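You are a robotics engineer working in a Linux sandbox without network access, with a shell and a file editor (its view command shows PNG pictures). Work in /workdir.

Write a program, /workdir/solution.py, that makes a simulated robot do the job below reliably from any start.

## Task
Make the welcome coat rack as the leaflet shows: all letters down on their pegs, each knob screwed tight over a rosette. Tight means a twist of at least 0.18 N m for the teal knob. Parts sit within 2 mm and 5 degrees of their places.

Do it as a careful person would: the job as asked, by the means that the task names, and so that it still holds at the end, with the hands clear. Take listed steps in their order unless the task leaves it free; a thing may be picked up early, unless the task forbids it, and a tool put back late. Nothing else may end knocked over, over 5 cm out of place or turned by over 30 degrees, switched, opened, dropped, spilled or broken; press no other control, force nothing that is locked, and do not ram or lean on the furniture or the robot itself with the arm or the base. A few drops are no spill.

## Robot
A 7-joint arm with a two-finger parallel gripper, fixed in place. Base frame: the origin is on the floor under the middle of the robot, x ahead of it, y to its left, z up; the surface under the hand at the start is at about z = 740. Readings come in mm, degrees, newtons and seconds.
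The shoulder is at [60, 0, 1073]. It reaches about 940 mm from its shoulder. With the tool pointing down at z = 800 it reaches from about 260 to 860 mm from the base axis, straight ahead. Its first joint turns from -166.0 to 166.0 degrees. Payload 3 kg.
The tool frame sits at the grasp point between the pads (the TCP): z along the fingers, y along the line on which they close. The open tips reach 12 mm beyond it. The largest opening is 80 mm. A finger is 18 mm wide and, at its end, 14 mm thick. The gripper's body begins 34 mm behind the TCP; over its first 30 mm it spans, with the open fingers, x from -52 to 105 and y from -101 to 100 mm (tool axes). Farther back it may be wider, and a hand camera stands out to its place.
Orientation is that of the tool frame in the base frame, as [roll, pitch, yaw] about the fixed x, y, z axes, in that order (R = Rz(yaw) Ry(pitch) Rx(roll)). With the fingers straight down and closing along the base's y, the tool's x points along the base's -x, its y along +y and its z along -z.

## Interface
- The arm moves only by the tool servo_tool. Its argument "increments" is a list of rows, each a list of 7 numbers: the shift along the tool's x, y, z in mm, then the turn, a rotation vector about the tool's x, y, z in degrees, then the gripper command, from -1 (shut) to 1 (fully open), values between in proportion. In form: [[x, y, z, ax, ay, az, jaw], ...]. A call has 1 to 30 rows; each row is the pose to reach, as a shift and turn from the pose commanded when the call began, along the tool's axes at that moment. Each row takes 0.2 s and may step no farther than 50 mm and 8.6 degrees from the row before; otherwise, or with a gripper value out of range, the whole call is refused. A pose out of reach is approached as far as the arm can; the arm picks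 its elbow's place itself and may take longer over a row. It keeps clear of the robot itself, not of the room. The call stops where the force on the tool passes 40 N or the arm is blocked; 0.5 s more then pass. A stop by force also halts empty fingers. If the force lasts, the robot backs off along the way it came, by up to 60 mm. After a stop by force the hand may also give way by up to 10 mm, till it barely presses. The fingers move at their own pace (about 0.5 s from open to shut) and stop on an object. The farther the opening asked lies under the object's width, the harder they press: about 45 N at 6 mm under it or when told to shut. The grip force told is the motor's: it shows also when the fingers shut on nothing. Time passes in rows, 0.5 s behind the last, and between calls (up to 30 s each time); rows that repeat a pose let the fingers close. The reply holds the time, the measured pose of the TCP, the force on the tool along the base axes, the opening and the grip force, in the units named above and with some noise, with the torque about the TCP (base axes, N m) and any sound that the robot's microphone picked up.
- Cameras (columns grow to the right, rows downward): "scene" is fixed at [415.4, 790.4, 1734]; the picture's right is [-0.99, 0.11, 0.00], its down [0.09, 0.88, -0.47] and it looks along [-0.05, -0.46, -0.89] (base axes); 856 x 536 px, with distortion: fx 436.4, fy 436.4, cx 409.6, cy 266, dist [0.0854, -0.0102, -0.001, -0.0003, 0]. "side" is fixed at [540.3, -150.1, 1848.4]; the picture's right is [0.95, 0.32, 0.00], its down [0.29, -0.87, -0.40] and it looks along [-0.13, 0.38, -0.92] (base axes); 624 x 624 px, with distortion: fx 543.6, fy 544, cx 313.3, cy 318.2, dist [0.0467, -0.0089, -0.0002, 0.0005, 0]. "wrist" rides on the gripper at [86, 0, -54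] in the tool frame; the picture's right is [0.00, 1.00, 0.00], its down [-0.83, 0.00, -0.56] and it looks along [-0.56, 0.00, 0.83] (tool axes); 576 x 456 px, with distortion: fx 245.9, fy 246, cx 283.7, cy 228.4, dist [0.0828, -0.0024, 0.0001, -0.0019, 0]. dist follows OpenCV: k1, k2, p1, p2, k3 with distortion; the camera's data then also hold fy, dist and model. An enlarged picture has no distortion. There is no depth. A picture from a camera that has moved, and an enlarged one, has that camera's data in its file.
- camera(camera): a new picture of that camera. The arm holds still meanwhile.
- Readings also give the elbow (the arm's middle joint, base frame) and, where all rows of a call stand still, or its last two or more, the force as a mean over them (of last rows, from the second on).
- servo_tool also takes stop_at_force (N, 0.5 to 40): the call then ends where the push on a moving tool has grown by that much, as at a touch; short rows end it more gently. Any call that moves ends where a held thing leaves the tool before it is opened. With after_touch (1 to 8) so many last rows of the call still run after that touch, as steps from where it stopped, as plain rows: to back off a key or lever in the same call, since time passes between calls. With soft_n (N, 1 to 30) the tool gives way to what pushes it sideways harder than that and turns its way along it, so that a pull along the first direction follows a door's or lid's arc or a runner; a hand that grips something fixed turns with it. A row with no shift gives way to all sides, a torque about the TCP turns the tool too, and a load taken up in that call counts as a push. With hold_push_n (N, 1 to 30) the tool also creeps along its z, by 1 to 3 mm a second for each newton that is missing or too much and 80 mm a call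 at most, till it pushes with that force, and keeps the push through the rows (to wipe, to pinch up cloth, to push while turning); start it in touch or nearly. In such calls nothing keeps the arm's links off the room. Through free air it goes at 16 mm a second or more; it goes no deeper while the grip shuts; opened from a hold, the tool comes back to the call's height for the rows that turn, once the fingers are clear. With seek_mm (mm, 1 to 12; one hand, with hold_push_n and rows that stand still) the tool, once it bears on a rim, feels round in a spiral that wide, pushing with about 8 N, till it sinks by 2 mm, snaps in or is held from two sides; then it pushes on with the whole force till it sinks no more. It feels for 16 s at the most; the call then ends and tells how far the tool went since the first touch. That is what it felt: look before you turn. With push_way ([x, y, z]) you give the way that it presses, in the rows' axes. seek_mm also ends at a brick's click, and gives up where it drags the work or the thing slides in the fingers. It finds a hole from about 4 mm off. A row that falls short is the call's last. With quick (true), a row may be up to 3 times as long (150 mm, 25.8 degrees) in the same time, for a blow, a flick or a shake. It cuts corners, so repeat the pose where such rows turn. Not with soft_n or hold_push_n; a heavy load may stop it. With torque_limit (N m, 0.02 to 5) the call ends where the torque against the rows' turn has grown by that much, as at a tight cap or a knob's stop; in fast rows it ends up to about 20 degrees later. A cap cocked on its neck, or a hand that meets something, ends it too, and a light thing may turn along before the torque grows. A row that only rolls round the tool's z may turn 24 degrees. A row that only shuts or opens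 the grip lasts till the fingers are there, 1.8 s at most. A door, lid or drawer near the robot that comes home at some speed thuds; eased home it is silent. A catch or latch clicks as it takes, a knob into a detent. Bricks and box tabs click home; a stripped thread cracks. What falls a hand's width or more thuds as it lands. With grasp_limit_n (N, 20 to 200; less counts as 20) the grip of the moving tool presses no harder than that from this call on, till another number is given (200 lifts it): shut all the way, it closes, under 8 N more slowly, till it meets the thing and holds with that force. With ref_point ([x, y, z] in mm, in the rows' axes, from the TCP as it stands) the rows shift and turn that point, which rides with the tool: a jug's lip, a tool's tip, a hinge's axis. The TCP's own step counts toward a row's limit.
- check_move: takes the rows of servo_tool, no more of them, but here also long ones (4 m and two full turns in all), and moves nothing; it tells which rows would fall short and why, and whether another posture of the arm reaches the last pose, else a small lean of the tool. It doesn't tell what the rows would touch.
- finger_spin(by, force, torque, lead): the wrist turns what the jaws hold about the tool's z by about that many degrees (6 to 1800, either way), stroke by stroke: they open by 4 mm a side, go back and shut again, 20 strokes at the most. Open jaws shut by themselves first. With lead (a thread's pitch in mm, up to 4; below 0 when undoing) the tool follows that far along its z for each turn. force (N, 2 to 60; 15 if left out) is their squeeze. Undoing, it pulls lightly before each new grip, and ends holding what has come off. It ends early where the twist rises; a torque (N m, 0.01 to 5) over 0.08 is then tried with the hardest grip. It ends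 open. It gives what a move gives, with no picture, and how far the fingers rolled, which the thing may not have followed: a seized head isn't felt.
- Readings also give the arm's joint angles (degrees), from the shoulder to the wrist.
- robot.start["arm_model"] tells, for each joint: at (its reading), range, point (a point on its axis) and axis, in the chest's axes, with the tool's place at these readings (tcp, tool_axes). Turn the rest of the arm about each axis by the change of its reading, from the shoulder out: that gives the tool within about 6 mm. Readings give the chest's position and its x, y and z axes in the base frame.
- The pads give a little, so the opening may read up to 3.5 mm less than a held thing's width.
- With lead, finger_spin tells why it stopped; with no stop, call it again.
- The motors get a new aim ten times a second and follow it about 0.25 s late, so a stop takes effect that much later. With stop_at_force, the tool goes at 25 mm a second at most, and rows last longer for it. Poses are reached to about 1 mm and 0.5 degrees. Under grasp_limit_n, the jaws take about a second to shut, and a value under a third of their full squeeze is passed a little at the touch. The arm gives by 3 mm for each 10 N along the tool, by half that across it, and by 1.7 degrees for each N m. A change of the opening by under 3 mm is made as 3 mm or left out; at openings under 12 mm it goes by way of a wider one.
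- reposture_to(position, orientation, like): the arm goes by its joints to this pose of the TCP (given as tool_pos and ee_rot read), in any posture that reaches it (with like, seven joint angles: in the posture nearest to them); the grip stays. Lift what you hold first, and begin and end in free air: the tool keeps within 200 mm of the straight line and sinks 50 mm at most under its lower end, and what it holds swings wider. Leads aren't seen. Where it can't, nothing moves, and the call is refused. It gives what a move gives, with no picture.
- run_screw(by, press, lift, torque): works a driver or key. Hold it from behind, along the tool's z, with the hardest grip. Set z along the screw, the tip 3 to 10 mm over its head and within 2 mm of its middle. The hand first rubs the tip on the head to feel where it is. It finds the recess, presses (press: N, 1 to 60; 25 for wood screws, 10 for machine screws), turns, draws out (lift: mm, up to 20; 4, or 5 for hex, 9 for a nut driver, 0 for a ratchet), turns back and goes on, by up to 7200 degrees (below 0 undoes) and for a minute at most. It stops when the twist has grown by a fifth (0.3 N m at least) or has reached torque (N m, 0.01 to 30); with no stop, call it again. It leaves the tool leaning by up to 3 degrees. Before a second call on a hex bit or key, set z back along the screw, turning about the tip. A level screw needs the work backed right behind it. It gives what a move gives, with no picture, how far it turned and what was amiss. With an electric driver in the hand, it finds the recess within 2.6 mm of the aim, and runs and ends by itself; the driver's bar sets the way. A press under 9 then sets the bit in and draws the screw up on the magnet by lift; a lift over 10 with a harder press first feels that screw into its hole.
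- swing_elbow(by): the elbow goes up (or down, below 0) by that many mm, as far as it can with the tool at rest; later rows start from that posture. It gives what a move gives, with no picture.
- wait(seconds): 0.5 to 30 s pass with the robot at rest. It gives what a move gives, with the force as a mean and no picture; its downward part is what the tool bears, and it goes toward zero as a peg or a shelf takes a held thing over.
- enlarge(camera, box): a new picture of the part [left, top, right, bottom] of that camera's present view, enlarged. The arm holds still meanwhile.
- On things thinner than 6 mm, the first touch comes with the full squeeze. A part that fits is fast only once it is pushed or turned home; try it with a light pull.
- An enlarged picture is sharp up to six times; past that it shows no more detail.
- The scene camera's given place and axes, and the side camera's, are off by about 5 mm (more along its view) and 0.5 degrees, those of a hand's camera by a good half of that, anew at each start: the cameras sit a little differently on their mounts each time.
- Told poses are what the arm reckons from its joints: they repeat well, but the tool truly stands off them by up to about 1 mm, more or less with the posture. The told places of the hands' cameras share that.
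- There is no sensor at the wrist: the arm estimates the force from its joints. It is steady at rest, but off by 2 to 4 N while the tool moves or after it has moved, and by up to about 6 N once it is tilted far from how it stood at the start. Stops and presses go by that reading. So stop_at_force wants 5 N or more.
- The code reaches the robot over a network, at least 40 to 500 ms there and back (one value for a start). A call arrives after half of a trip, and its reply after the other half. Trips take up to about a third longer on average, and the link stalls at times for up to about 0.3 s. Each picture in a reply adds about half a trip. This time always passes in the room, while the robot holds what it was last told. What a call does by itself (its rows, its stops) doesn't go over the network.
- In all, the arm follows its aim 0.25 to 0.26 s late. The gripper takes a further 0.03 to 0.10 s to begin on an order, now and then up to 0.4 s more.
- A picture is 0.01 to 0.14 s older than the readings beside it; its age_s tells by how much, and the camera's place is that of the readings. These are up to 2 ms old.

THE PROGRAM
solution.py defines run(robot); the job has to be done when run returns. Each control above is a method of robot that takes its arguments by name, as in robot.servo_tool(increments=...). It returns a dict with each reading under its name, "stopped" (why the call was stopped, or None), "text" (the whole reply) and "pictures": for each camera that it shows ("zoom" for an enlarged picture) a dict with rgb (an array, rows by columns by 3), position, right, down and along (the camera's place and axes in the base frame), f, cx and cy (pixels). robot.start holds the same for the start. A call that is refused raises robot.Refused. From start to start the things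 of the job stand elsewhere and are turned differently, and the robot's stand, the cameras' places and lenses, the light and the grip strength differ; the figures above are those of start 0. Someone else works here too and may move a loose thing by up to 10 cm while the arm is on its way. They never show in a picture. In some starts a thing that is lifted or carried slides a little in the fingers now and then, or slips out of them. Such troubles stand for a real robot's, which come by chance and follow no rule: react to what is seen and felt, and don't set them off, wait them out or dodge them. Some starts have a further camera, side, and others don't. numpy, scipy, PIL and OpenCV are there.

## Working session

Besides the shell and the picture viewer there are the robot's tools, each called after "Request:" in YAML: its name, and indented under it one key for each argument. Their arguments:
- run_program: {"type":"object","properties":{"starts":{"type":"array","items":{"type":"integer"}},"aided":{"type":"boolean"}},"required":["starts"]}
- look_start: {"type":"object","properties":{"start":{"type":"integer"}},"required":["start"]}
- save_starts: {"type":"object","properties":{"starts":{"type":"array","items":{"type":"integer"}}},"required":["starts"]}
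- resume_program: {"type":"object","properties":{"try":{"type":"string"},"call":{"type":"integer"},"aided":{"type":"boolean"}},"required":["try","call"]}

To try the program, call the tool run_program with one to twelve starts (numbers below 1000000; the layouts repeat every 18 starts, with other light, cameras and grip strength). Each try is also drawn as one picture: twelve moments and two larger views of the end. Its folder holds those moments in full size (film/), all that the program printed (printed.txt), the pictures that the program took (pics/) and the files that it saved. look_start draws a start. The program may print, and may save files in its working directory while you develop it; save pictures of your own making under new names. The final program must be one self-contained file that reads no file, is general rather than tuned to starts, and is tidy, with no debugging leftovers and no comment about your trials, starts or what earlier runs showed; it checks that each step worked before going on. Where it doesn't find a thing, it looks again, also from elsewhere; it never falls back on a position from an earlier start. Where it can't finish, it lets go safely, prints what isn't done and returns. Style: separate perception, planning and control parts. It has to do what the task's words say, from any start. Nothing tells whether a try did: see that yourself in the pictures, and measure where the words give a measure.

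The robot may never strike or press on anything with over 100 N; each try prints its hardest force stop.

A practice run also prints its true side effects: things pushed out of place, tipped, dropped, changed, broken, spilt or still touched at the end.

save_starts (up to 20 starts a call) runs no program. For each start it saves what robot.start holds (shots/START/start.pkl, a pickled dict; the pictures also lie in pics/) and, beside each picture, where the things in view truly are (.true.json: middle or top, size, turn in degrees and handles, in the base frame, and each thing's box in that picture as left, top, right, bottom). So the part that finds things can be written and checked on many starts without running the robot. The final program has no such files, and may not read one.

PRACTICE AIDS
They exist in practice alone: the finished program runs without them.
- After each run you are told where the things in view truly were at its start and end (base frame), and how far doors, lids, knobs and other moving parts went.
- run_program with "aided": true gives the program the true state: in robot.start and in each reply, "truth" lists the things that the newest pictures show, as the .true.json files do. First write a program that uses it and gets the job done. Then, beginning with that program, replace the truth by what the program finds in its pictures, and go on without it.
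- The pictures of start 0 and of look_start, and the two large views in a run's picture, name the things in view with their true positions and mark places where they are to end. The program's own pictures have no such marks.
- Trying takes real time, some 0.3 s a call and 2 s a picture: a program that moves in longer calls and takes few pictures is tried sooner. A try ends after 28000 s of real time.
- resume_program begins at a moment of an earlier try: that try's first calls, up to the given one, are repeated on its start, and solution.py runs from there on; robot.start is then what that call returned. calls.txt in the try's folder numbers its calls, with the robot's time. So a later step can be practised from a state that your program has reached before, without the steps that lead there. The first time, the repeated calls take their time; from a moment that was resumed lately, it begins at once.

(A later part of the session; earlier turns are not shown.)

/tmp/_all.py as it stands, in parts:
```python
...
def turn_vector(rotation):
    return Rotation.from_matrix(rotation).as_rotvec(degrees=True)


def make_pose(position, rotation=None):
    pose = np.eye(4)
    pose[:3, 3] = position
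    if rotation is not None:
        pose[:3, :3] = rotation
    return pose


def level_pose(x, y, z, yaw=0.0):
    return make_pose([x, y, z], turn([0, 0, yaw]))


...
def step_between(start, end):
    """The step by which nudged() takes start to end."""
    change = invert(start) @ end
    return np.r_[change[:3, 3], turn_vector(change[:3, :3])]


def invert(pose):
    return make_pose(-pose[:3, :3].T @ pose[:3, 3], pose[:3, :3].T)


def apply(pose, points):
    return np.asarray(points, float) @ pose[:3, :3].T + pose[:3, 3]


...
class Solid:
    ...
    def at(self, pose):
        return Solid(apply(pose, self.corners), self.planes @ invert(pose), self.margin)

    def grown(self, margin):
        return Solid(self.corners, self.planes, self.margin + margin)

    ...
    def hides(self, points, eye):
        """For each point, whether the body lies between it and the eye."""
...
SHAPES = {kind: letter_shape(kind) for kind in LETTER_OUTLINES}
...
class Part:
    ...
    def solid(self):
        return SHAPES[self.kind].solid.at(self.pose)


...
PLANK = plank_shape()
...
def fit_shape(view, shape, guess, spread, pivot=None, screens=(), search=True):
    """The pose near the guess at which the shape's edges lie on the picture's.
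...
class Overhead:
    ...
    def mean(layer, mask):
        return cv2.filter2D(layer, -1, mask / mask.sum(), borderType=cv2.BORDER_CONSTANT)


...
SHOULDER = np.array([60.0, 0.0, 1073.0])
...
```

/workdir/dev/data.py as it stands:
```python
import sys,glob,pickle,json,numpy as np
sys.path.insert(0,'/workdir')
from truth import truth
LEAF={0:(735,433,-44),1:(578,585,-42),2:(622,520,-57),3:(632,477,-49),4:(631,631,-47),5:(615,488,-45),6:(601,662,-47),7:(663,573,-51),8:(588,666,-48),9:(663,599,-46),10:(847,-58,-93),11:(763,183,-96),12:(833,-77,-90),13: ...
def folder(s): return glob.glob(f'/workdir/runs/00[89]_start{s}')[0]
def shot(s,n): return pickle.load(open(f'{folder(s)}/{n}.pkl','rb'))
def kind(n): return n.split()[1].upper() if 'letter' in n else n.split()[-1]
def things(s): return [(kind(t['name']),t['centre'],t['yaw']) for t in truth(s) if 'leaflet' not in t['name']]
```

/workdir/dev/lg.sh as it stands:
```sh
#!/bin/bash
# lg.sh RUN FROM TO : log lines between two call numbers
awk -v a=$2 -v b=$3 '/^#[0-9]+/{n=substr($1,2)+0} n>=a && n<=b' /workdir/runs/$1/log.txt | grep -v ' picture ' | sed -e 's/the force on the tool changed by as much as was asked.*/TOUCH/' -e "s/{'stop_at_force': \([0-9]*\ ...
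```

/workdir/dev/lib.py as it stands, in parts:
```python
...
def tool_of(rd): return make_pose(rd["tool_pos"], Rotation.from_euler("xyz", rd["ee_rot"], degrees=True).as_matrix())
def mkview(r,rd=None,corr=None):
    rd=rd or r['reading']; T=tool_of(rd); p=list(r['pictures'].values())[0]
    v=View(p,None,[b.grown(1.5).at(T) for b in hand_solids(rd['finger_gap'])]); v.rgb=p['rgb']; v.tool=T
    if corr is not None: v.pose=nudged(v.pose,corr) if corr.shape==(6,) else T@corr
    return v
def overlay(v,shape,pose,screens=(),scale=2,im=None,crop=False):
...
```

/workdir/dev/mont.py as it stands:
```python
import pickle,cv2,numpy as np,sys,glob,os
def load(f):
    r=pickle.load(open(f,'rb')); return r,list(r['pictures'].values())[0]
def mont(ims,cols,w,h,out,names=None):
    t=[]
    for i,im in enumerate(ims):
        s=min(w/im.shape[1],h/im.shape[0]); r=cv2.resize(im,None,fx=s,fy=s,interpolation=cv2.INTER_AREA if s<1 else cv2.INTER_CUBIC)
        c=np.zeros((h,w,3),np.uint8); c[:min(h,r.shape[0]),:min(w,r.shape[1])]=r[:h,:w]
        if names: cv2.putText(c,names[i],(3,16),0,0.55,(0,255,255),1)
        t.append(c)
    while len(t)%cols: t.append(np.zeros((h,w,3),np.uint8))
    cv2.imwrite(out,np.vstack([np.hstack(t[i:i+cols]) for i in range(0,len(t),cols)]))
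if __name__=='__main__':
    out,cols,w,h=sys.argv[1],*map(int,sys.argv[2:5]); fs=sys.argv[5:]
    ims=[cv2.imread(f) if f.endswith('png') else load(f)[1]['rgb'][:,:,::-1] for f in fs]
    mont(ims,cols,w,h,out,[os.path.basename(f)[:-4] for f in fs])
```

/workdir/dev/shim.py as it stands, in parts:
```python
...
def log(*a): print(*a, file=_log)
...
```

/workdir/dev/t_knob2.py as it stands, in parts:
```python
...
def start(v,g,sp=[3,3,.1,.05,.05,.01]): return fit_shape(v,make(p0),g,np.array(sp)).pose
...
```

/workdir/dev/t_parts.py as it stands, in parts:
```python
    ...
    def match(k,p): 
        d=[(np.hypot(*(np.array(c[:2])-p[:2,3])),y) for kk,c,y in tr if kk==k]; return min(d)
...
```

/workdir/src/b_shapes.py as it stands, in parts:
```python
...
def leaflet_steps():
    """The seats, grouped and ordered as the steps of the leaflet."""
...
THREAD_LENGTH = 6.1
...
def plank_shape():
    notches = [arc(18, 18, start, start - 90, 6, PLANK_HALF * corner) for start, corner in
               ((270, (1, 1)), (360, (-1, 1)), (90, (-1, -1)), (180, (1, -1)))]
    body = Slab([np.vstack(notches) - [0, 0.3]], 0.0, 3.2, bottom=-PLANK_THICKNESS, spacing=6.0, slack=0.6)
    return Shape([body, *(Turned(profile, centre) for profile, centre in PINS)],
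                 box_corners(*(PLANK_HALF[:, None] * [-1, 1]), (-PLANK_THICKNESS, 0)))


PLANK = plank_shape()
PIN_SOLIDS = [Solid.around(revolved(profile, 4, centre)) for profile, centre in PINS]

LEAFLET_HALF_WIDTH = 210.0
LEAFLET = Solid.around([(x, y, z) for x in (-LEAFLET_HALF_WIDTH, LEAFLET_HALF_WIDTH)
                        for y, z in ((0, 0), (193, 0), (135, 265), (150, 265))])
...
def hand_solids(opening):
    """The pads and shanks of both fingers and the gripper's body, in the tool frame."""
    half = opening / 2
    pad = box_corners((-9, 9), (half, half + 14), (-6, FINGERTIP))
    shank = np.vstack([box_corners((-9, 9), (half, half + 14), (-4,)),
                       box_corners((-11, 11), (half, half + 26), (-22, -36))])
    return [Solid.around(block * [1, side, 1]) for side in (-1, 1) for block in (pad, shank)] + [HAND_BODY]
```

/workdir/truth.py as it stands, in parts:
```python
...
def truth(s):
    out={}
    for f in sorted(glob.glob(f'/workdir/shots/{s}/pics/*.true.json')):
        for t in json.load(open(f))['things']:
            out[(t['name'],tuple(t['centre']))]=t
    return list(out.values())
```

```bash
cd /workdir && python3 - <<'EOF'
import pickle,numpy as np
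np.set_printoptions(precision=3,suppress=True)
s=pickle.load(open('shots/11/start.pkl','rb'))
for k,v in s['arm_model'].items():
    if isinstance(v,list) and isinstance(v[0],dict):
        for j in v: print(j)
    else: print(k,v)
print([k for k in s])
EOF
cat > dev/swivel.py <<'EOF'
import sys,re,numpy as np
for f in sys.argv[1:]:
    J=np.array([eval(m) for m in re.findall(r' j (\[.*?\])',open(f+'/log.txt').read())])
    print(f,'min',J.min(0),'max',J.max(0))
EOF
python3 dev/swivel.py runs/012_* runs/011_*
```

```text
at [59.31, -20.82, 1.02, 154.35, 0.51, 46.47, 59.94]
range [[-164.0, 164.0], [-99.0, 99.0], [-164.0, 164.0], [6.0, 174.0], [-164.0, 164.0], [-33.0, 179.0], [-209.0, 119.0]]
point [[60.0, 0.0, 0.0], [60.0, 0.0, 0.0], [2.7, -96.6, 295.4], [40.8, -29.5, 324.7], [208.2, 260.9, 120.0], [208.2, 260.9, 120.0], [252.3, 337.1, 13.0]]
axis [[0.0, 0.0, 1.0], [-0.8599, 0.5105, 0.0], [-0.1814, -0.3056, 0.9347], [-0.8683, 0.496, -0.0063], [0.3634, 0.6273, -0.6888], [-0.8652, 0.5014, 0.0001], [-0.0001, 0.0001, -1.0]]
slides [False, False, False, False, False, False, False]
tcp [252.3, 337.1, -87.0]
tool_axes [[-1.0, 0.0004, 0.0001], [0.0004, 1.0, 0.0001], [-0.0001, 0.0001, -1.0]]
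['stopped', 'text', 'time', 'tool_pos', 'ee_rot', 'ft_force', 'moment', 'finger_gap', 'grip_force', 'joint angles', 'elbow', 'chest position', 'chest axes', 'pictures', 'arm_model']
runs/012_start10 min [ -18  -38  -64   53  -48    1 -166] max [ 66  74  15 166  56  71  80]
runs/012_start11 min [  30  -99 -107   92 -100   29 -136] max [164  29   2 154  23  92  71]
runs/012_start12 min [ -24  -42  -68   47  -30    5 -183] max [ 88  85   4 159  62  65  67]
runs/012_start13 min [  23  -36  -29   54  -60    4 -157] max [ 90  72  34 161  60  65  88]
runs/012_start2 min [   0  -41 -133   35  -21  -33 -186] max [164  84  39 164 165  71  91]
runs/012_start3 min [  -5  -32  -50   52  -17    2 -121] max [110  80  17 163  54  64  97]
runs/012_start4 min [ 17 -28 -33  57 -20  12 -96] max [ 96  72  27 151  35  69  75]
runs/012_start5 min [  7 -34 -24  86 -48  11 -71] max [ 77  50  41 155   9  68  97]
runs/012_start6 min [   8  -28  -45   41  -27    6 -164] max [116  80  34 155  50  77  95]
runs/012_start7 min [  15  -28  -54   45  -18    6 -162] max [103  74  16 151  55  73  68]
runs/012_start8 min [  29  -31  -20   43  -48    8 -153] max [ 97  71  51 151  21  86  90]
runs/012_start9 min [ -98  -52  -45   43  -37    8 -108] max [ 95  80 124 153  48  83  91]
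runs/011_start0 min [ -16  -28  -39   56  -33    2 -135] max [ 79  73  30 164  20  69  68]
runs/011_start14 min [   3  -31  -66   62  -22    5 -166] max [ 99  66  10 159  42  74  69]
```

```bash
cd /workdir && dev/lg.sh 012_start5 63 101 | sed -e 's/ j \[.*\]//'; grep -n "force on the tool passed" runs/012_start10/log.txt | cut -c1-250
```

```text
#63 t128.8 n6  [233.4 359.8 818.3] [179.9 -0.2 -31.0] F [1.0 2.3 -0.3] gap 68.4
#64 t130.0 n2  [233.9 361.2 797.4] [179.9 -0.2 -31.0] F [-0.1 1.5 1.1] gap 68.4
   fit L 0.97/138 [ 0.07  0.54 -0.11  0.    0.   -0.1 ] at [223.67 365.32 740.13]
>> carry_out L seat cost 3.7 from [233. 360. 755. 265.  -0.   0.] to [412. 448. 777.  84.   1.  -0.] width 56
#66 t131.8 n3  [233.1 359.5 784.7] [179.7 0.2 -31.0] F [0.6 -0.4 1.0] gap 68.4
#67 t134.4 n9 f10 [233.0 359.6 754.9] [179.7 0.3 -31.4] F [1.2 0.4 0.9] gap 68.4
#68 t136.4 n3  [232.6 359.4 755.1] [179.9 0.2 -31.5] F [1.1 1.2 0.7] gap 55.6
#69 t138.2 n5  [232.6 359.2 797.1] [179.9 0.2 -31.5] F [-0.3 0.7 -1.5] gap 55.6
>> thread_on 
#70 t139.7 n2  [232.8 359.1 814.9] [179.9 0.2 -31.5] F [-0.6 1.3 -0.5] gap 55.6
#71 t146.3 n29  [412.4 448.5 815.4] [-179.7 0.1 135.5] F [0.6 1.6 -0.5] gap 55.6
#72 t147.4 n2  [412.2 448.2 799.6] [-179.5 0.2 135.6] F [-0.5 0.4 0.9] gap 55.6
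   fit L 0.93/125 [-1.55  0.06  0.55 -0.09  0.38  0.28] at [420.53 439.33 784.01]
   fit plank 0.98/128 [ 0.75  0.51 -0.04  0.05 -0.18 -0.06] at [435.14 376.92 761.92]
#74 t149.1 n2  [411.8 449.3 794.8] [-179.1 0.5 135.6] F [-0.3 0.5 1.5] gap 55.6
#75 t151.4 n21 f10 [412.1 449.6 791.3] [-179.4 0.5 135.6] F [-2.9 -0.5 4.3] gap 55.6 stopped in row 8: TOUCH
#76 t152.6 n2  [411.3 448.9 799.9] [-179.4 0.5 135.6] F [-0.3 2.6 -0.2] gap 55.6
#77 t153.8 n2  [411.3 449.0 800.0] [-179.4 0.5 135.6] F [-0.3 2.6 -0.2] gap 55.6
#78 t154.9 n2  [412.5 449.0 801.1] [-179.5 0.5 135.6] F [-0.6 2.1 -0.9] gap 55.6
   fit L 0.93/125 [-0.05  0.05  0.03  0.07  0.02  0.13] at [420.91 440.04 785.55]
   fit plank 0.96/136 [-0.02  0.08  0.2   0.03  0.04  0.  ] at [435.18 376.99 762.13]
#80 t156.6 n2  [411.6 449.0 794.8] [-179.2 0.7 136.0] F [1.3 2.5 -1.1] gap 55.6
#81 t158.0 n3  [411.7 449.7 794.8] [-179.6 1.1 135.5] F [0.3 0.6 -0.9] gap 55.6
#82 t159.3 n3  [412.3 449.3 795.0] [-179.6 0.4 136.0] F [-0.3 1.6 0.8] gap 55.6
#83 t160.7 n3  [411.4 448.9 795.5] [-179.2 0.7 136.0] F [-0.6 1.8 -0.1] gap 55.6
#84 t163.2 n22 f10 [412.1 449.2 791.3] [-179.4 0.7 136.0] F [-0.4 1.6 1.2] gap 55.6 stopped in row 9: TOUCH
#85 t164.3 n2  [412.1 449.0 800.2] [-179.4 0.7 136.0] F [0.8 1.7 -0.9] gap 55.6
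#86 t165.5 n2  [412.1 449.1 800.1] [-179.4 0.7 136.0] F [0.8 1.6 -0.9] gap 55.6
#87 t166.7 n2  [412.1 448.9 801.2] [-179.4 0.7 135.5] F [1.3 1.2 -1.3] gap 55.6
   fit L 0.92/125 [-0.03  0.02  0.02  0.04  0.    0.08] at [420.54 439.84 785.68]
   fit plank 0.98/140 [-0.   -0.26 -0.23 -0.07  0.04 -0.02] at [435.   376.81 761.89]
#89 t168.3 n2  [411.1 449.5 794.7] [-179.4 0.7 136.0] F [2.3 1.4 0.8] gap 55.6
#90 t169.7 n3  [412.3 449.6 795.0] [-179.8 0.4 136.0] F [1.9 1.7 -0.3] gap 55.6
#91 t171.1 n3  [411.5 448.1 794.7] [-179.4 0.7 136.0] F [1.6 2.2 0.2] gap 55.6
#92 t172.4 n3  [411.7 449.6 794.9] [-179.4 0.7 135.5] F [0.8 1.0 0.5] gap 55.6
#93 t174.9 n21 f10 [411.8 449.3 791.2] [-179.7 0.7 135.5] F [1.0 1.9 0.5] gap 55.6 stopped in row 8: TOUCH
#94 t176.1 n2  [411.9 449.1 800.3] [-179.3 0.4 136.0] F [1.5 1.0 -1.1] gap 55.6
#95 t177.3 n2  [412.0 449.0 800.1] [-179.3 0.4 136.0] F [1.5 1.0 -1.1] gap 55.6
#96 t178.4 n2  [412.0 449.0 800.2] [-179.7 0.7 135.5] F [2.0 0.5 -1.2] gap 55.6
   fit L 0.93/125 [-0.    0.04 -0.    0.04  0.    0.05] at [420.51 440.01 784.67]
   fit plank 0.99/134 [ 0.05  0.1   0.07  0.02 -0.02  0.01] at [435.11 376.85 761.96]
#98 t180.0 n2  [411.6 449.1 795.1] [-179.7 0.7 136.0] F [0.1 1.3 0.5] gap 55.6
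#99 t182.5 n21 f10 [411.7 450.3 792.1] [-179.7 0.7 136.0] F [1.0 1.0 0.6] gap 55.6 stopped in row 8: TOUCH
#100 t183.7 n2  [411.4 449.5 800.7] [-179.7 0.7 136.0] F [1.5 0.1 -1.3] gap 55.6
!! SETBACK the L does not go on
>> recover 
#101 t185.4 n5  [411.4 449.5 842.5] [-179.1 0.7 136.0] F [0.3 1.1 0.0] gap 55.6
314:#202 t359.9 servo n3  [515.6, 75.9, 777.5] [179.8, -0.8, -164.2] F [1.0, -0.3, -0.7] gap 57.2 j [37, 25, -22, 141, 30, 19, -28] stopped in row 1: the force on the tool passed its limit at 40 N (the readings are from after the stop); the commanded
```

```bash
cd /workdir && dev/lg.sh 012_start9 318 354 | grep -v ' n[23]  '; dev/lg.sh 012_start12 150 159
```

```text
#318 t947.4 n12 f10 [504.6 266.4 811.1] [-179.3 -0.4 -147.7] F [-1.7 -0.5 3.0] gap 34.8 j [41 23 -9 133 7 25 -6] stopped in row 7: TOUCH
   fit knob 0.92/163 [ 0.01 -0.04 -0.06  0.16  0.19 -0.01] at [504.98 265.13 804.08]
   fit plank 0.69/70 [-4.44 -0.34  0.76 -0.03 -0.2   0.18] at [434.92 403.86 762.74]
#323 t953.6 n4  [501.3 269.5 816.0] [-179.6 -0.1 -147.8] F [0.1 0.6 1.0] gap 34.8 j [41 22 -9 134 7 25 -6]
#327 t960.5 n12 f10 [501.3 270.0 811.2] [-179.3 0.0 -148.0] F [-0.8 0.6 3.5] gap 34.8 j [42 23 -9 133 7 24 -5] stopped in row 9: TOUCH
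   fit knob 0.90/163 [-0.05  0.02 -0.01  0.05  0.15 -0.02] at [502.85 268.78 805.29]
   fit plank 0.80/70 [-1.98  0.11 -0.16 -0.   -0.06 -0.14] at [433.67 405.4  762.56]
#332 t966.8 n4  [500.2 270.5 815.6] [-179.6 -0.4 -147.6] F [0.3 0.4 -0.2] gap 34.8 j [41 22 -9 133 6 26 -5]
#336 t974.2 n11 f10 [499.4 270.4 804.1] [-179.1 -0.1 -147.9] F [-0.6 -0.5 0.4] gap 34.8 j [41 24 -9 133 6 24 -5]
>> screw_tight 
#337 t1026.4 finge n0 {'by': 720 'lead': 1.0 'torque': 0.26} [500.3 270.5 804.1] [-179.5 -0.3 -148.3] F [-0.8 0.4 1.8] gap 54.0 j [33 23 -1 133 0 24 0] fingers rolled: 720.0 strokes: 6
#339 t1081.2 finge n0 {'by': 720 'lead': 1.0 'torque': 0.26} [500.1 269.6 804.5] [-179.7 0.5 -148.8] F [0.8 0.2 2.0] gap 53.6 j [33 23 -1 134 0 23 0] fingers rolled: 720.0 strokes: 6
#341 t1135.5 finge n0 {'by': 720 'lead': 1.0 'torque': 0.26} [501.0 270.2 804.1] [-180.0 -0.7 -149.4] F [-0.3 0.0 1.8] gap 53.6 j [33 23 -1 133 1 24 0] fingers rolled: 720.0 strokes: 6
#346 t1194.4 finge n0 {'by': 720 'lead': 1.0 'torque': 0.26} [501.8 270.2 804.9] [-179.8 -0.4 -149.9] F [-0.4 -1.3 2.1] gap 53.6 j [34 23 -2 133 1 24 0] fingers rolled: 720.0 strokes: 6
#350 t1251.2 finge n0 {'by': 720 'lead': 1.0 'torque': 0.26} [501.0 271.8 806.1] [-179.2 0.0 -150.6] F [-0.5 -0.1 1.5] gap 53.6 j [37 23 -4 133 2 24 1] fingers rolled: 720.0 strokes: 6
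#352 t1305.6 finge n0 {'by': 720 'lead': 1.0 'torque': 0.21} [499.0 270.0 805.3] [-179.8 -0.3 -151.3] F [0.6 0.3 1.8] gap 53.6 j [36 23 -4 134 3 24 1] fingers rolled: 720.0 strokes: 6
!! SETBACK the knob does not get tight
>> recover 
#354 t1308.6 n5  [500.0 270.5 847.4] [179.8 0.0 -151.3] F [-0.1 0.0 1.8] gap 53.6 j [35 17 -4 134 2 29 1]
#150 t271.6 n8  [430.6 50.6 818.7] [-179.2 0.1 112.8] F [0.3 1.0 0.4] gap 51.8 j [88 23 -68 156 55 27 36]
#151 t278.3 n30  [807.7 213.0 818.2] [179.5 -35.0 -40.3] F [0.2 0.1 -0.6] gap 51.8 j [44 60 -33 80 -9 32 -103]
#152 t279.4 n2  [820.0 216.6 818.5] [-179.7 -35.8 -34.6] F [0.1 -0.7 0.1] gap 51.8 j [42 61 -31 80 -10 27 -107]
#153 t280.4 n2  [819.4 216.8 799.0] [179.7 -35.8 -33.8] F [0.6 0.7 -0.7] gap 51.8 j [42 63 -31 78 -11 26 -107]
   fit E 0.89/168 [ 0.04  0.2  -0.07  0.    0.   -0.14] at [838.85 203.48 739.61]
>> carry_out E RELOC cost 9.2 from [820. 217. 757. 310.  -0. -36.] to [770. 292. 757. 304.  -0. -36.] width 40.1
#155 t281.9 n2  [821.0 216.5 787.3] [179.8 -35.8 -34.4] F [-0.6 2.0 -1.4] gap 51.8 j [41 65 -31 77 -11 26 -106]
#156 t284.4 n9 f10 [820.2 217.2 756.9] [179.9 -36.2 -34.0] F [0.9 1.1 0.9] gap 51.8 j [42 69 -32 75 -8 25 -106]
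#157 t286.1 n3  [820.3 217.2 757.2] [179.9 -36.2 -34.0] F [0.8 1.4 1.0] gap 0.0 j [42 69 -32 75 -8 25 -106]
!! SETBACK the fingers have no proper hold of the E
>> recover 
#158 t287.6 n3  [820.3 217.2 757.1] [179.9 -36.2 -34.0] F [0.8 1.3 0.9] gap 52.0 j [42 69 -32 75 -8 25 -106]
#159 t289.3 n5  [820.1 217.4 799.1] [179.9 -36.2 -34.0] F [0.2 1.8 -0.5] gap 52.0 j [42 63 -32 78 -10 26 -107]
```

```bash
cd /workdir && dev/lg.sh 012_start9 288 317 | grep -v ' n[235]  ' | cut -c1-150; cat >> dev/lib.py <<'EOF'
def load(run,n):
    d=pickle.load(open(f'/workdir/runs/{run}/v{n:04d}.pkl','rb')); cam=list(d['pictures'])[0]
    v=mkview(d,corr=d['mount'] if cam=='wrist' else None); v.load=d.get('load'); v.truth=d.get('truth') or []; return v
def tposes(v,name):
    out=[]
    for t in v.truth:
        if name in t['name']:
            c=t['centre']; dz={'plank':11,'knob':-18,'rosette':-5}.get(t['name'].split()[-1],-8); out.append(level_pose(c[0],c[1],c[2]+dz,t['yaw']))
    return out
def sheet(ims,cols,w,h,path='/tmp/m.png'): mont(ims,cols,w,h,path)
EOF
cd dev; cat > /tmp/t2.py <<'EOF'
import sys; sys.path.insert(0,'/workdir/dev')
from lib import *
ims=[]
v=load('012_start5',79); print(v.truth[0])
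L=v.tool@v.load[1]; f=fit_shape(v,SHAPES['L'],L,np.array([2,.5,2,.5,4,.5]),v.tool)
pl=fit_shape(v,PLANK,tposes(v,'plank')[0],np.array([2,2,1.5,.2,.2,.4]),screens=[SHAPES['L'].solid.at(f.pose).grown(2)]).pose
im=overlay(v,SHAPES['L'],f.pose); im=overlay(v,PLANK,pl,[SHAPES['L'].solid.at(f.pose).grown(2)],im=im); ims.append(im)
import glob
n=max(int(x[-8:-4]) for x in glob.glob('/workdir/runs/012_start9/v*.pkl') if int(x[-8:-4])<318)
v=load('012_start9',n); print(n,tposes(v,'plank'))
K=v.tool@v.load[1]; im=overlay(v,SHAPES['knob'],K); im=overlay(v,PLANK,tposes(v,'plank')[0],[SHAPES['knob'].solid.at(K).grown(2)],im=im); ims.append(im)
mont(ims,2,900,712,'/tmp/m.png')
EOF
python3 /tmp/t2.py
```

```text
#292 t833.2 finge n0 {'by': 720 'lead': 1.0 'torque': 0.26} [413.8 368.5 809.6] [179.6 -0.3 -138.7] F [-0.4 -0.8 1.5] gap 53.6 j [51 22 -4 134 5 24 1]
#297 t892.4 finge n0 {'by': 720 'lead': 1.0 'torque': 0.26} [413.2 367.2 807.3] [179.5 -0.2 -139.8] F [-0.8 0.9 1.8] gap 53.6 j [52 22 -5 135 6 23 1] 
#302 t910.7 finge n0 {'by': 720 'lead': 1.0 'torque': 0.26} [413.7 368.9 808.0] [179.9 0.1 -142.1] F [-0.4 0.3 1.1] gap 53.6 j [53 22 -6 135 6 23 4] f
#303 t923.4 finge n0 {'by': 90 'lead': 1.0 'torque': 0.26} [413.2 368.5 808.1] [179.9 0.2 -146.9] F [0.3 -0.2 1.4] gap 53.6 j [53 22 -6 135 6 23 9] fi
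   fit plank 0.96/82 [-0.14 -2.82 -0.09  0.02 -0.06 -0.15] at [442.25 395.65 762.12]
   fit knob 0.95/171 [ 0.27 -0.34 -0.28 -0.1  -0.03 -0.22] at [412.2  367.52 771.88]
>> fill knob (145.0 -41.0 10.0)
>> approach 
#307 t929.9 n6  [574.7 481.7 849.9] [-179.9 -0.1 -145.1] F [-1.5 0.1 2.3] gap 48.5 j [48 43 -5 89 5 49 6]
   fit knob 0.92/172 [-1.12 -1.18 -0.15  0.01  0.   -0.  ] at [572.92 481.11 740.54]
>> carry_out knob seat cost 0.1 from [573. 481. 768. 172.   0.  -0.] to [510. 261. 800. 182.   0.  -0.] width 36.1
#311 t935.6 n9 f10 [573.1 481.5 768.4] [-179.9 -0.1 -145.1] F [0.1 1.0 1.3] gap 48.5 j [48 51 -6 87 6 42 5]
>> thread_on 
#315 t942.8 n7  [511.3 261.3 830.4] [-179.6 -0.1 -147.3] F [0.6 0.6 0.7] gap 34.8 j [41 20 -10 133 7 27 -7]
   fit knob 0.93/163 [-0.6   0.18  0.62  0.   -0.1  -0.02] at [511.64 261.4  802.02]
   fit plank 0.81/69 [-6.55  0.46 -0.11 -0.2  -0.49 -0.42] at [438.15 400.79 762.01]
#317 t945.0 n4  [504.6 266.2 814.8] [-179.6 -0.1 -147.7] F [-0.9 -1.0 1.8] gap 34.8 j [41 22 -9 133 7 25 -6]
{'name': 'blue plank', 'centre': [434.0, 376.0, 761.0], 'size': [470.0, 165.0, 43.0], 'yaw': -44.0, 'tilt': 0, 'foot_top_z': [740.0, 783.0]}
316 [array([[  0.68,   0.73,   0.  , 442.  ],
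       [ -0.73,   0.68,  -0.  , 395.  ],
       [ -0.  ,   0.  ,   1.  , 772.  ],
       [  0.  ,   0.  ,   0.  ,   1.  ]])]
```

View /tmp/m.png

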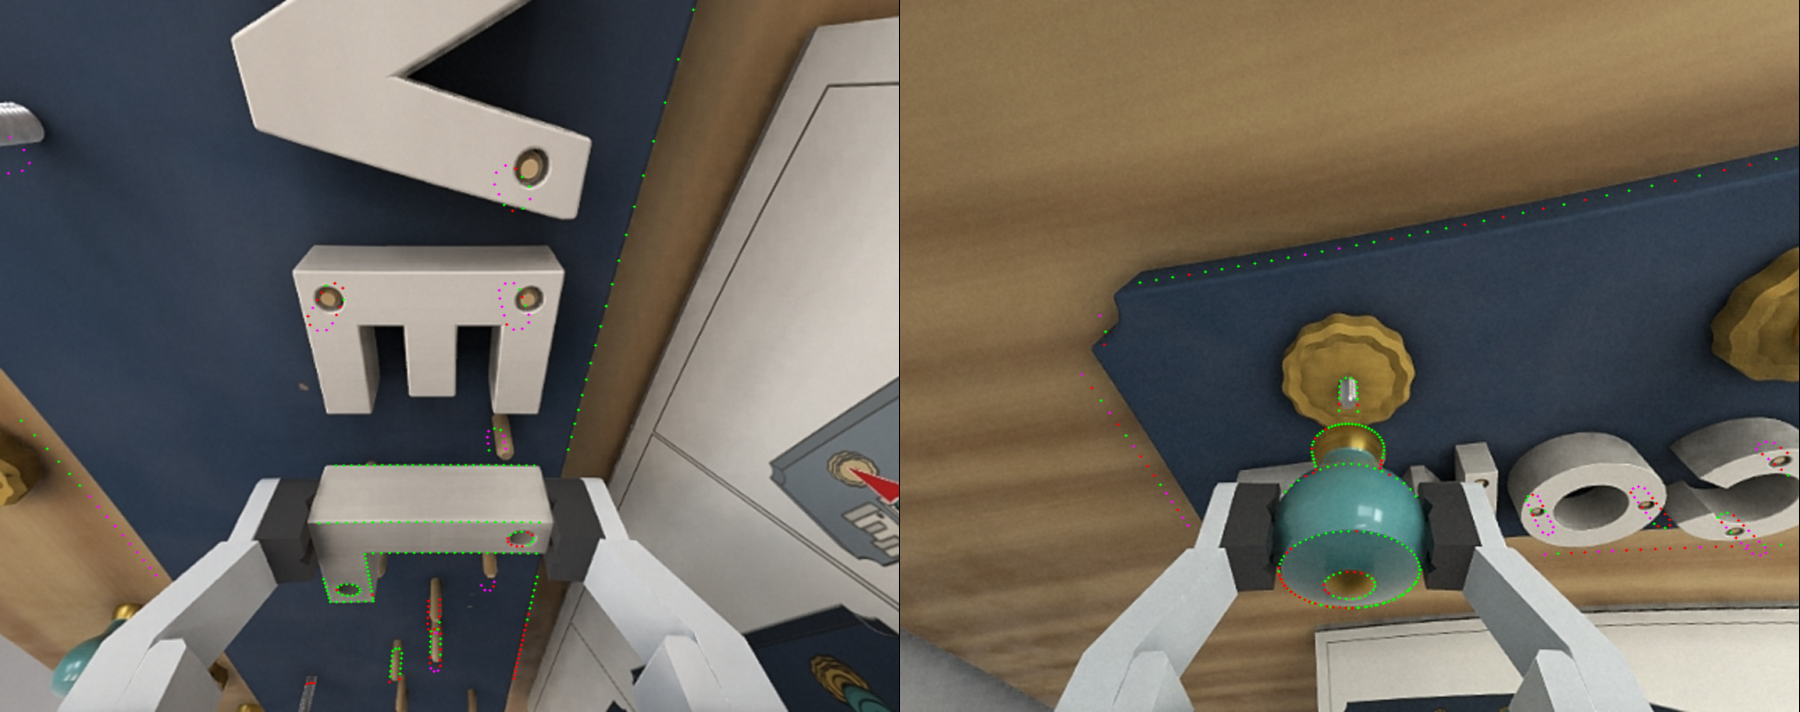

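```bash
cd /workdir/dev && sed -i "s/{'plank':11,/{'plank':1,/" lib.py && cat > /tmp/t2.py <<'EOF'
import sys; sys.path.insert(0,'/workdir/dev')
from lib import *
ims=[]
v=load('012_start5',79)
L=v.tool@v.load[1]; f=fit_shape(v,SHAPES['L'],L,np.array([2,.5,2,.5,4,.5]),v.tool)
pl=fit_shape(v,PLANK,tposes(v,'plank')[0],np.array([2,2,1.5,.2,.2,.4]),screens=[SHAPES['L'].solid.at(f.pose).grown(2)]).pose
print(step_between(pl,f.pose),tposes(v,'l letter')[0][:3,3],f.pose[:3,3],pl[:3,3])
im=overlay(v,SHAPES['L'],f.pose,scale=6); im=overlay(v,PLANK,pl,[SHAPES['L'].solid.at(f.pose).grown(2)],im=im,scale=6); ims.append(im[245*6:425*6,175*6:402*6])
v=load('012_start9',316)
K=v.tool@v.load[1]; im=overlay(v,SHAPES['knob'],K); im=overlay(v,PLANK,tposes(v,'plank')[0],[SHAPES['knob'].solid.at(K).grown(2)],im=im); ims.append(im)
mont(ims,2,900,712,'/tmp/m.png')
EOF
python3 /tmp/t2.py
```

```text
[-54.1   35.1   23.67  -0.1    0.14  -0.24] [420. 441. 786.] [420.91 440.04 785.55] [435.11 377.03 762.16]
```

View /tmp/m.png

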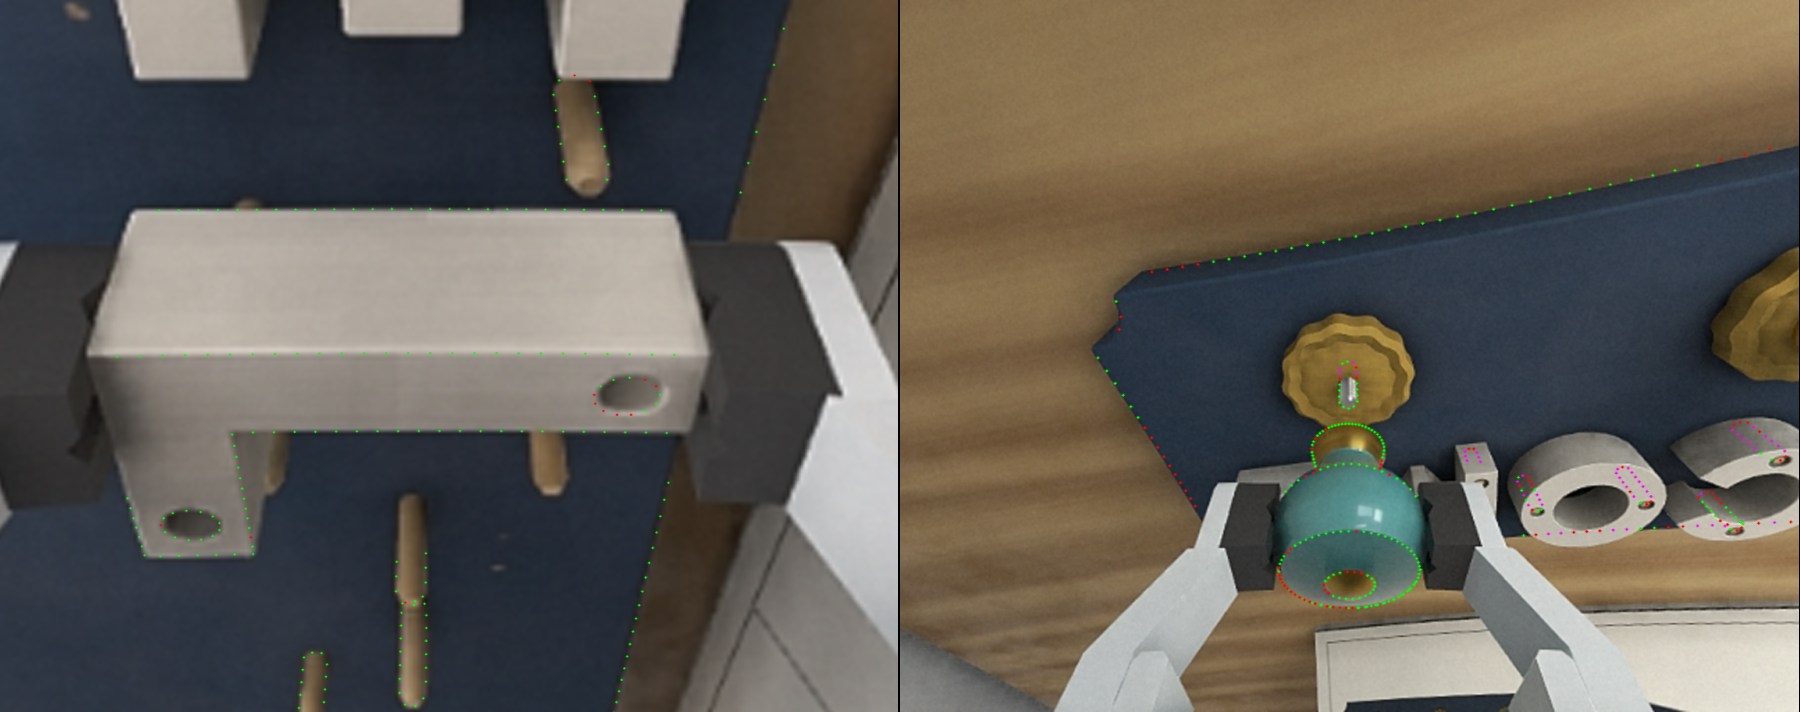

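```bash
cd /workdir; dev/lg.sh 012_start10 194 205 | cut -c1-170; cat > dev/slides.py <<'EOF'
import sys,re,numpy as np
for f in sys.argv[1:]:
    L=open(f+'/log.txt').read().split('\n'); ph=''; n=''; prev=''
    for l in L:
        m=re.match(r'>> (\w+)',l)
        if m: ph=m[1]
        if l.startswith('#'): n=l.split()[0]
        m=re.match(r'   fit (\w+) ([\d.]+)/(\d+) \[(.*?)\]',l)
        if m and ph in('thread_on','lay_down') and m[1]!='plank' and not prev.startswith('   fit plank'):
            d=np.array(m[4].split(),float)
            if np.abs(d[:3]).max()>1.8 or np.abs(d[3:]).max()>2 or float(m[2])<.7: print(f[5:],n,ph,m[1],m[2],d)
        if 'left' in l or 'thud' in l or 'sound' in l: print(f[5:],l[:20],l[-150:])
        prev=l
EOF
python3 dev/slides.py runs/012_* runs/011_*
```

```text
#194 t342.5 n3  [537.6 -365.7 754.9] [179.7 -0.4 -106.2] F [0.6 -1.4 -0.9] gap 45.4 j [-18 42 -18 112 23 30 -126]
#195 t344.2 n5  [537.6 -365.7 796.8] [179.7 -0.4 -106.2] F [1.0 0.0 -0.5] gap 45.4 j [-17 36 -20 114 21 33 -125]
>> thread_on 
#196 t345.3 n2  [537.7 -365.8 816.4] [179.7 -0.4 -106.2] F [2.0 -0.8 -1.0] gap 45.4 j [-16 34 -21 115 19 35 -124]
#197 t350.6 n23  [514.0 76.5 814.7] [179.8 -0.7 -164.7] F [0.9 -1.3 -1.7] gap 45.4 j [42 18 -29 143 24 23 -23]
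   fit rosette 0.85/172 [-1.73  0.54  1.32  0.1  -0.37  0.36] at [515.32  77.48 799.31]
   fit plank 0.87/76 [-0.46  1.93  1.77  0.1   0.12 -0.04] at [557.82 -68.1  763.32]
#199 t352.2 n3  [514.7 75.0 802.3] [179.8 -0.7 -164.7] F [0.5 -1.2 -0.9] gap 45.4 j [40 21 -27 142 26 22 -25]
#200 t353.5 n3  [515.1 75.7 801.6] [179.7 -1.3 -164.7] F [1.0 -0.5 0.2] gap 45.4 j [40 21 -27 142 26 22 -24]
#201 t359.0 n25 f10 [515.5 76.3 777.3] [179.8 -0.8 -164.1] F [-1.4 -1.0 1.2] gap 45.4 j [37 25 -22 141 30 19 -28] stopped in row 24: TOUCH
#202 t359.9 n3  [515.6 75.9 777.5] [179.8 -0.8 -164.2] F [1.0 -0.3 -0.7] gap 57.2 j [37 25 -22 141 30 19 -28] stopped in row 1: the force on the tool passed its limit at 
#203 t361.5 n5  [515.4 75.8 819.3] [179.8 -0.8 -164.2] F [0.4 -0.4 -0.2] gap 59.0 j [42 18 -29 143 22 24 -22]
   fit plank 0.96/68 [-0.1   0.36 -0.76  0.09  0.03  0.08] at [558.18 -68.   762.55]
   fit rosette 0.84/197 [-0.67  0.55 -0.88  0.16  0.23  0.68] at [517.21  77.08 761.78]
>> fill rosette (0.0 -41.0 0.0)
>> approach 
#205 t364.9 n11  [458.8 -310.8 819.2] [-179.6 -0.2 153.4] F [0.8 -0.5 -1.0] gap 59.0 j [6 27 -41 134 36 30 -36]
012_start12 #202 thread_on E 0.88 [-0.55 -0.07  0.7   0.01  3.96  0.09]
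012_start13 #142 thread_on O 0.94 [-0.71  0.61  4.88 -0.18 -0.14 -0.02]
012_start13 #195 thread_on rosette 0.88 [-1.15 -0.05  3.88  0.25 -0.04  0.03]
012_start3 #226 lay_down rosette 0.57 [-0.03  0.34  0.67 -0.33 -1.57 -0.05]
012_start6 #72 thread_on L 0.97 [-1.87  0.59  0.99 -0.17 -0.39 -0.07]
012_start9 #115 thread_on C 0.81 [-1.26  0.8   1.54 -0.41  0.12  2.3 ]
012_start9 #219 lay_down rosette 0.73 [-2.03  0.28  1.38 -0.26 -0.59  0.25]
012_start9 #282 thread_on knob 0.43 [-1.67  0.   -1.85  0.19  7.87  0.03]
012_start9 #282 thread_on knob 0.95 [-0.38 -0.54  7.85 -1.07  0.04  0.14]
011_start0 #140 lay_down M 0.69 [-0.91  0.69 -0.22 -0.25 -0.09  0.45]
011_start0 #323 lay_down knob 0.80 [-0.59  0.23  0.42  0.11  2.12 -0.08]
```

```bash
cd /workdir && python3 - <<'EOF'
p='/workdir/src/b_shapes.py'; s=open(p).read()
s=s.replace('''PLANK = plank_shape()
''','''PLANK = plank_shape()
''')
s=s.replace('''LEAFLET_HALF_WIDTH = 210.0
''','''
class Rack:
    """The plank with the parts that sit on it. They have some play, so their edges count for less."""

    def __init__(self, seats):
        self.members = [(SHAPES[seat.kind], np.array(seat.place)) for seat in seats]
        self.solids = [shape.solid.at(make_pose(place)) for shape, place in self.members]

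    def edges(self, eye):
        found = [(None, *PLANK.edges(eye))]
        for (shape, place), solid in zip(self.members, self.solids):
            points, along, slack = (column[::3] for column in shape.edges(eye - place))
            found.append((solid, points + place, along, slack + 0.5))
        kept = []
        for own, points, along, slack in found:
            seen = np.ones(len(points), bool)
            for solid in self.solids:
                if solid is not own:
                    seen &= ~solid.hides(points, eye)
            kept.append((points[seen], along[seen], slack[seen]))
        return tuple(np.concatenate(column) for column in zip(*kept))


LEAFLET_HALF_WIDTH = 210.0
''')
open(p,'w').write(s)
EOF
cat > dev/t_ins.py <<'EOF'
from lib import *
import re
def cases(run):
    L=open(f'/workdir/runs/{run}/log.txt').read().split('\n'); seats=[s for st in leaflet_steps() for s in st]; k=-1; ph=''; pic=None
    for i,l in enumerate(L):
        if l.startswith('>> fill'): k+=1
        m=re.match(r'>> (\w+)',l)
        if m: ph=m[1]
        m=re.match(r'#(\d+) picture',l)
        if m and ph=='thread_on' and not L[i+1].startswith('   fit plank'): pic=int(m[1])
        if ph=='thread_on' and 'stop_at_force' in l and pic:
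            a=re.findall(r'\[.*?\]',l); yield k,pic,tool_of(dict(tool_pos=eval(a[0]),ee_rot=eval(a[1]))); pic=None
def evaluate(v,seats,k,variant):
    kind,lp=v.load; gap=v.gap
    if variant: v.screens=[b.grown(1.5).at(v.tool) for b in hand_solids(gap+variant)]
    for slip in (1,3):
        f=fit_shape(v,SHAPES[kind],v.tool@lp,slip*np.array([2,.5,2,.5,4,.5]),v.tool)
        if f.support>.55: break
    g=tposes(v,'plank')[0]
    if g[:3,1]@(g[:3,3]-SHOULDER)<0: g=g@level_pose(0,0,0,180)
    scr=[SHAPES[kind].solid.at(f.pose).grown(2)]
    if variant: p=fit_shape(v,Rack(seats[:k]),g,np.array([2,2,1.5,.2,.2,.4]),screens=scr)
    else: p=fit_shape(v,PLANK,g,np.array([2,2,1.5,.2,.2,.4]),screens=scr+[SHAPES[s.kind].solid.at(g@make_pose(s.place)) for s in seats[:k]])
    return f,p
if __name__=='__main__':
  seats=[s for st in leaflet_steps() for s in st]; out=collections.defaultdict(list)
  for run in sys.argv[2:]:
    for k,pic,end in cases(run):
        v=load(run,pic); f,p=evaluate(v,seats,k,float(sys.argv[1]))
        at=end@invert(v.tool)@f.pose; d=(at[:3,3]-apply(p.pose,seats[k].place))@v.tool[:3,:3]*[1,1,-1]
        d[2]-=THREAD_LENGTH*(seats[k].kind=='knob'); tilt=turn_vector(v.tool[:3,:3].T@f.pose[:3,:3]@p.pose[:3,:3].T@v.tool[:3,:3])
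        if abs(d[2])<3: out[seats[k].kind].append([*d,*tilt[:2],f.support,p.support])
        else: print(run,pic,seats[k].kind,d)
  for kind,r in out.items(): r=np.array(r); print(kind.ljust(8),len(r),'mean',r.mean(0),'sd',r.std(0)[:5],'min sup',r.min(0)[5:])
EOF
sed -i "s/v.load=d.get('load');/v.load=d.get('load'); v.gap=d['reading']['finger_gap'];/" dev/lib.py
cd dev; R=$(cd ../runs; ls -d 011_* 012_*); python3 t_ins.py 0 $R > /tmp/a.txt & python3 t_ins.py 4.6 $R > /tmp/b.txt; wait; cat /tmp/a.txt; echo; cat /tmp/b.txt
```

```text
011_start0 73 L [ 1.06  0.49 14.95]
012_start13 328 knob [-1.32  0.23  4.55]
012_start5 73 L [ 0.16  0.33 14.13]
012_start5 79 L [-0.31  0.05 13.9 ]
012_start5 88 L [-0.11  0.08 14.04]
012_start5 97 L [ 0.7   0.83 14.89]
012_start6 72 L [ 0.11 -0.23 13.88]
012_start8 193 E [ 0.14  0.5  14.12]
012_start9 316 knob [1.7  7.72 3.93]
012_start9 322 knob [ 2.71 11.94  4.38]
W        14 mean [-0.2  -0.2  -0.34  0.13 -0.22  0.93  0.99] sd [0.29 0.27 0.22 0.15 0.23] min sup [0.85 0.92]
E        25 mean [-0.05 -0.25 -0.01 -0.05  0.48  0.9   0.99] sd [0.3  0.37 0.28 0.26 0.78] min sup [0.85 0.94]
L        11 mean [-0.23  0.09 -0.28  0.21  0.3   0.94  0.99] sd [0.18 0.16 0.28 0.42 0.37] min sup [0.89 0.95]
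C        11 mean [-0.18 -0.23 -0.11 -0.13 -0.04  0.87  0.99] sd [0.18 0.48 0.35 0.4  0.4 ] min sup [0.81 0.93]
O        11 mean [-0.06 -0.17  0.12 -0.03 -0.01  0.9   0.99] sd [0.2  0.36 0.19 0.37 0.5 ] min sup [0.84 0.97]
M        11 mean [-0.01 -0.12 -0.09  0.02 -0.1   0.93  0.99] sd [0.19 0.33 0.25 0.35 0.25] min sup [0.85 0.93]
rosette  33 mean [-0.44 -0.02 -0.98  0.15 -0.34  0.86  0.98] sd [0.29 0.32 0.25 0.28 0.32] min sup [0.79 0.94]
knob     33 mean [ 0.52  0.36 -0.45 -0.1  -0.01  0.92  0.97] sd [0.71 2.34 0.45 0.34 0.39] min sup [0.85 0.92]

011_start0 73 L [ 1.37  0.46 15.09]
012_start13 328 knob [-1.33  0.21  4.55]
012_start5 73 L [ 0.33  0.37 14.37]
012_start5 79 L [-0.14  0.1  14.13]
012_start5 88 L [ 0.12  0.12 14.28]
012_start5 97 L [ 0.92  0.86 15.12]
012_start6 72 L [ 0.15 -0.31 13.94]
012_start8 193 E [ 0.12  0.46 14.14]
012_start9 316 knob [1.87 7.8  4.04]
012_start9 322 knob [ 2.88 12.1   4.51]
W        14 mean [-0.21 -0.2  -0.36  0.16 -0.22  0.93  0.99] sd [0.29 0.26 0.21 0.15 0.22] min sup [0.86 0.93]
E        25 mean [-0.15 -0.24  0.01 -0.03  0.41  0.9   0.99] sd [0.27 0.36 0.24 0.22 0.72] min sup [0.86 0.96]
L        11 mean [-0.06  0.03 -0.15  0.27  0.29  0.95  0.99] sd [0.17 0.18 0.25 0.36 0.36] min sup [0.93 0.95]
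C        11 mean [-0.31 -0.19 -0.11 -0.1  -0.13  0.88  0.99] sd [0.17 0.42 0.34 0.38 0.42] min sup [0.83 0.95]
O        11 mean [-0.14 -0.15  0.12 -0.15  0.06  0.91  0.97] sd [0.21 0.32 0.21 0.33 0.46] min sup [0.85 0.96]
M        11 mean [ 0.02 -0.12 -0.01  0.05 -0.14  0.93  0.99] sd [0.25 0.37 0.26 0.35 0.25] min sup [0.87 0.94]
rosette  33 mean [-0.39 -0.02 -0.83  0.18 -0.33  0.83  0.98] sd [0.31 0.33 0.28 0.29 0.33] min sup [0.75 0.95]
knob     33 mean [ 0.59  0.39 -0.29 -0.05  0.06  0.89  0.95] sd [0.74 2.35 0.45 0.33 0.35] min sup [0.82 0.93]
```

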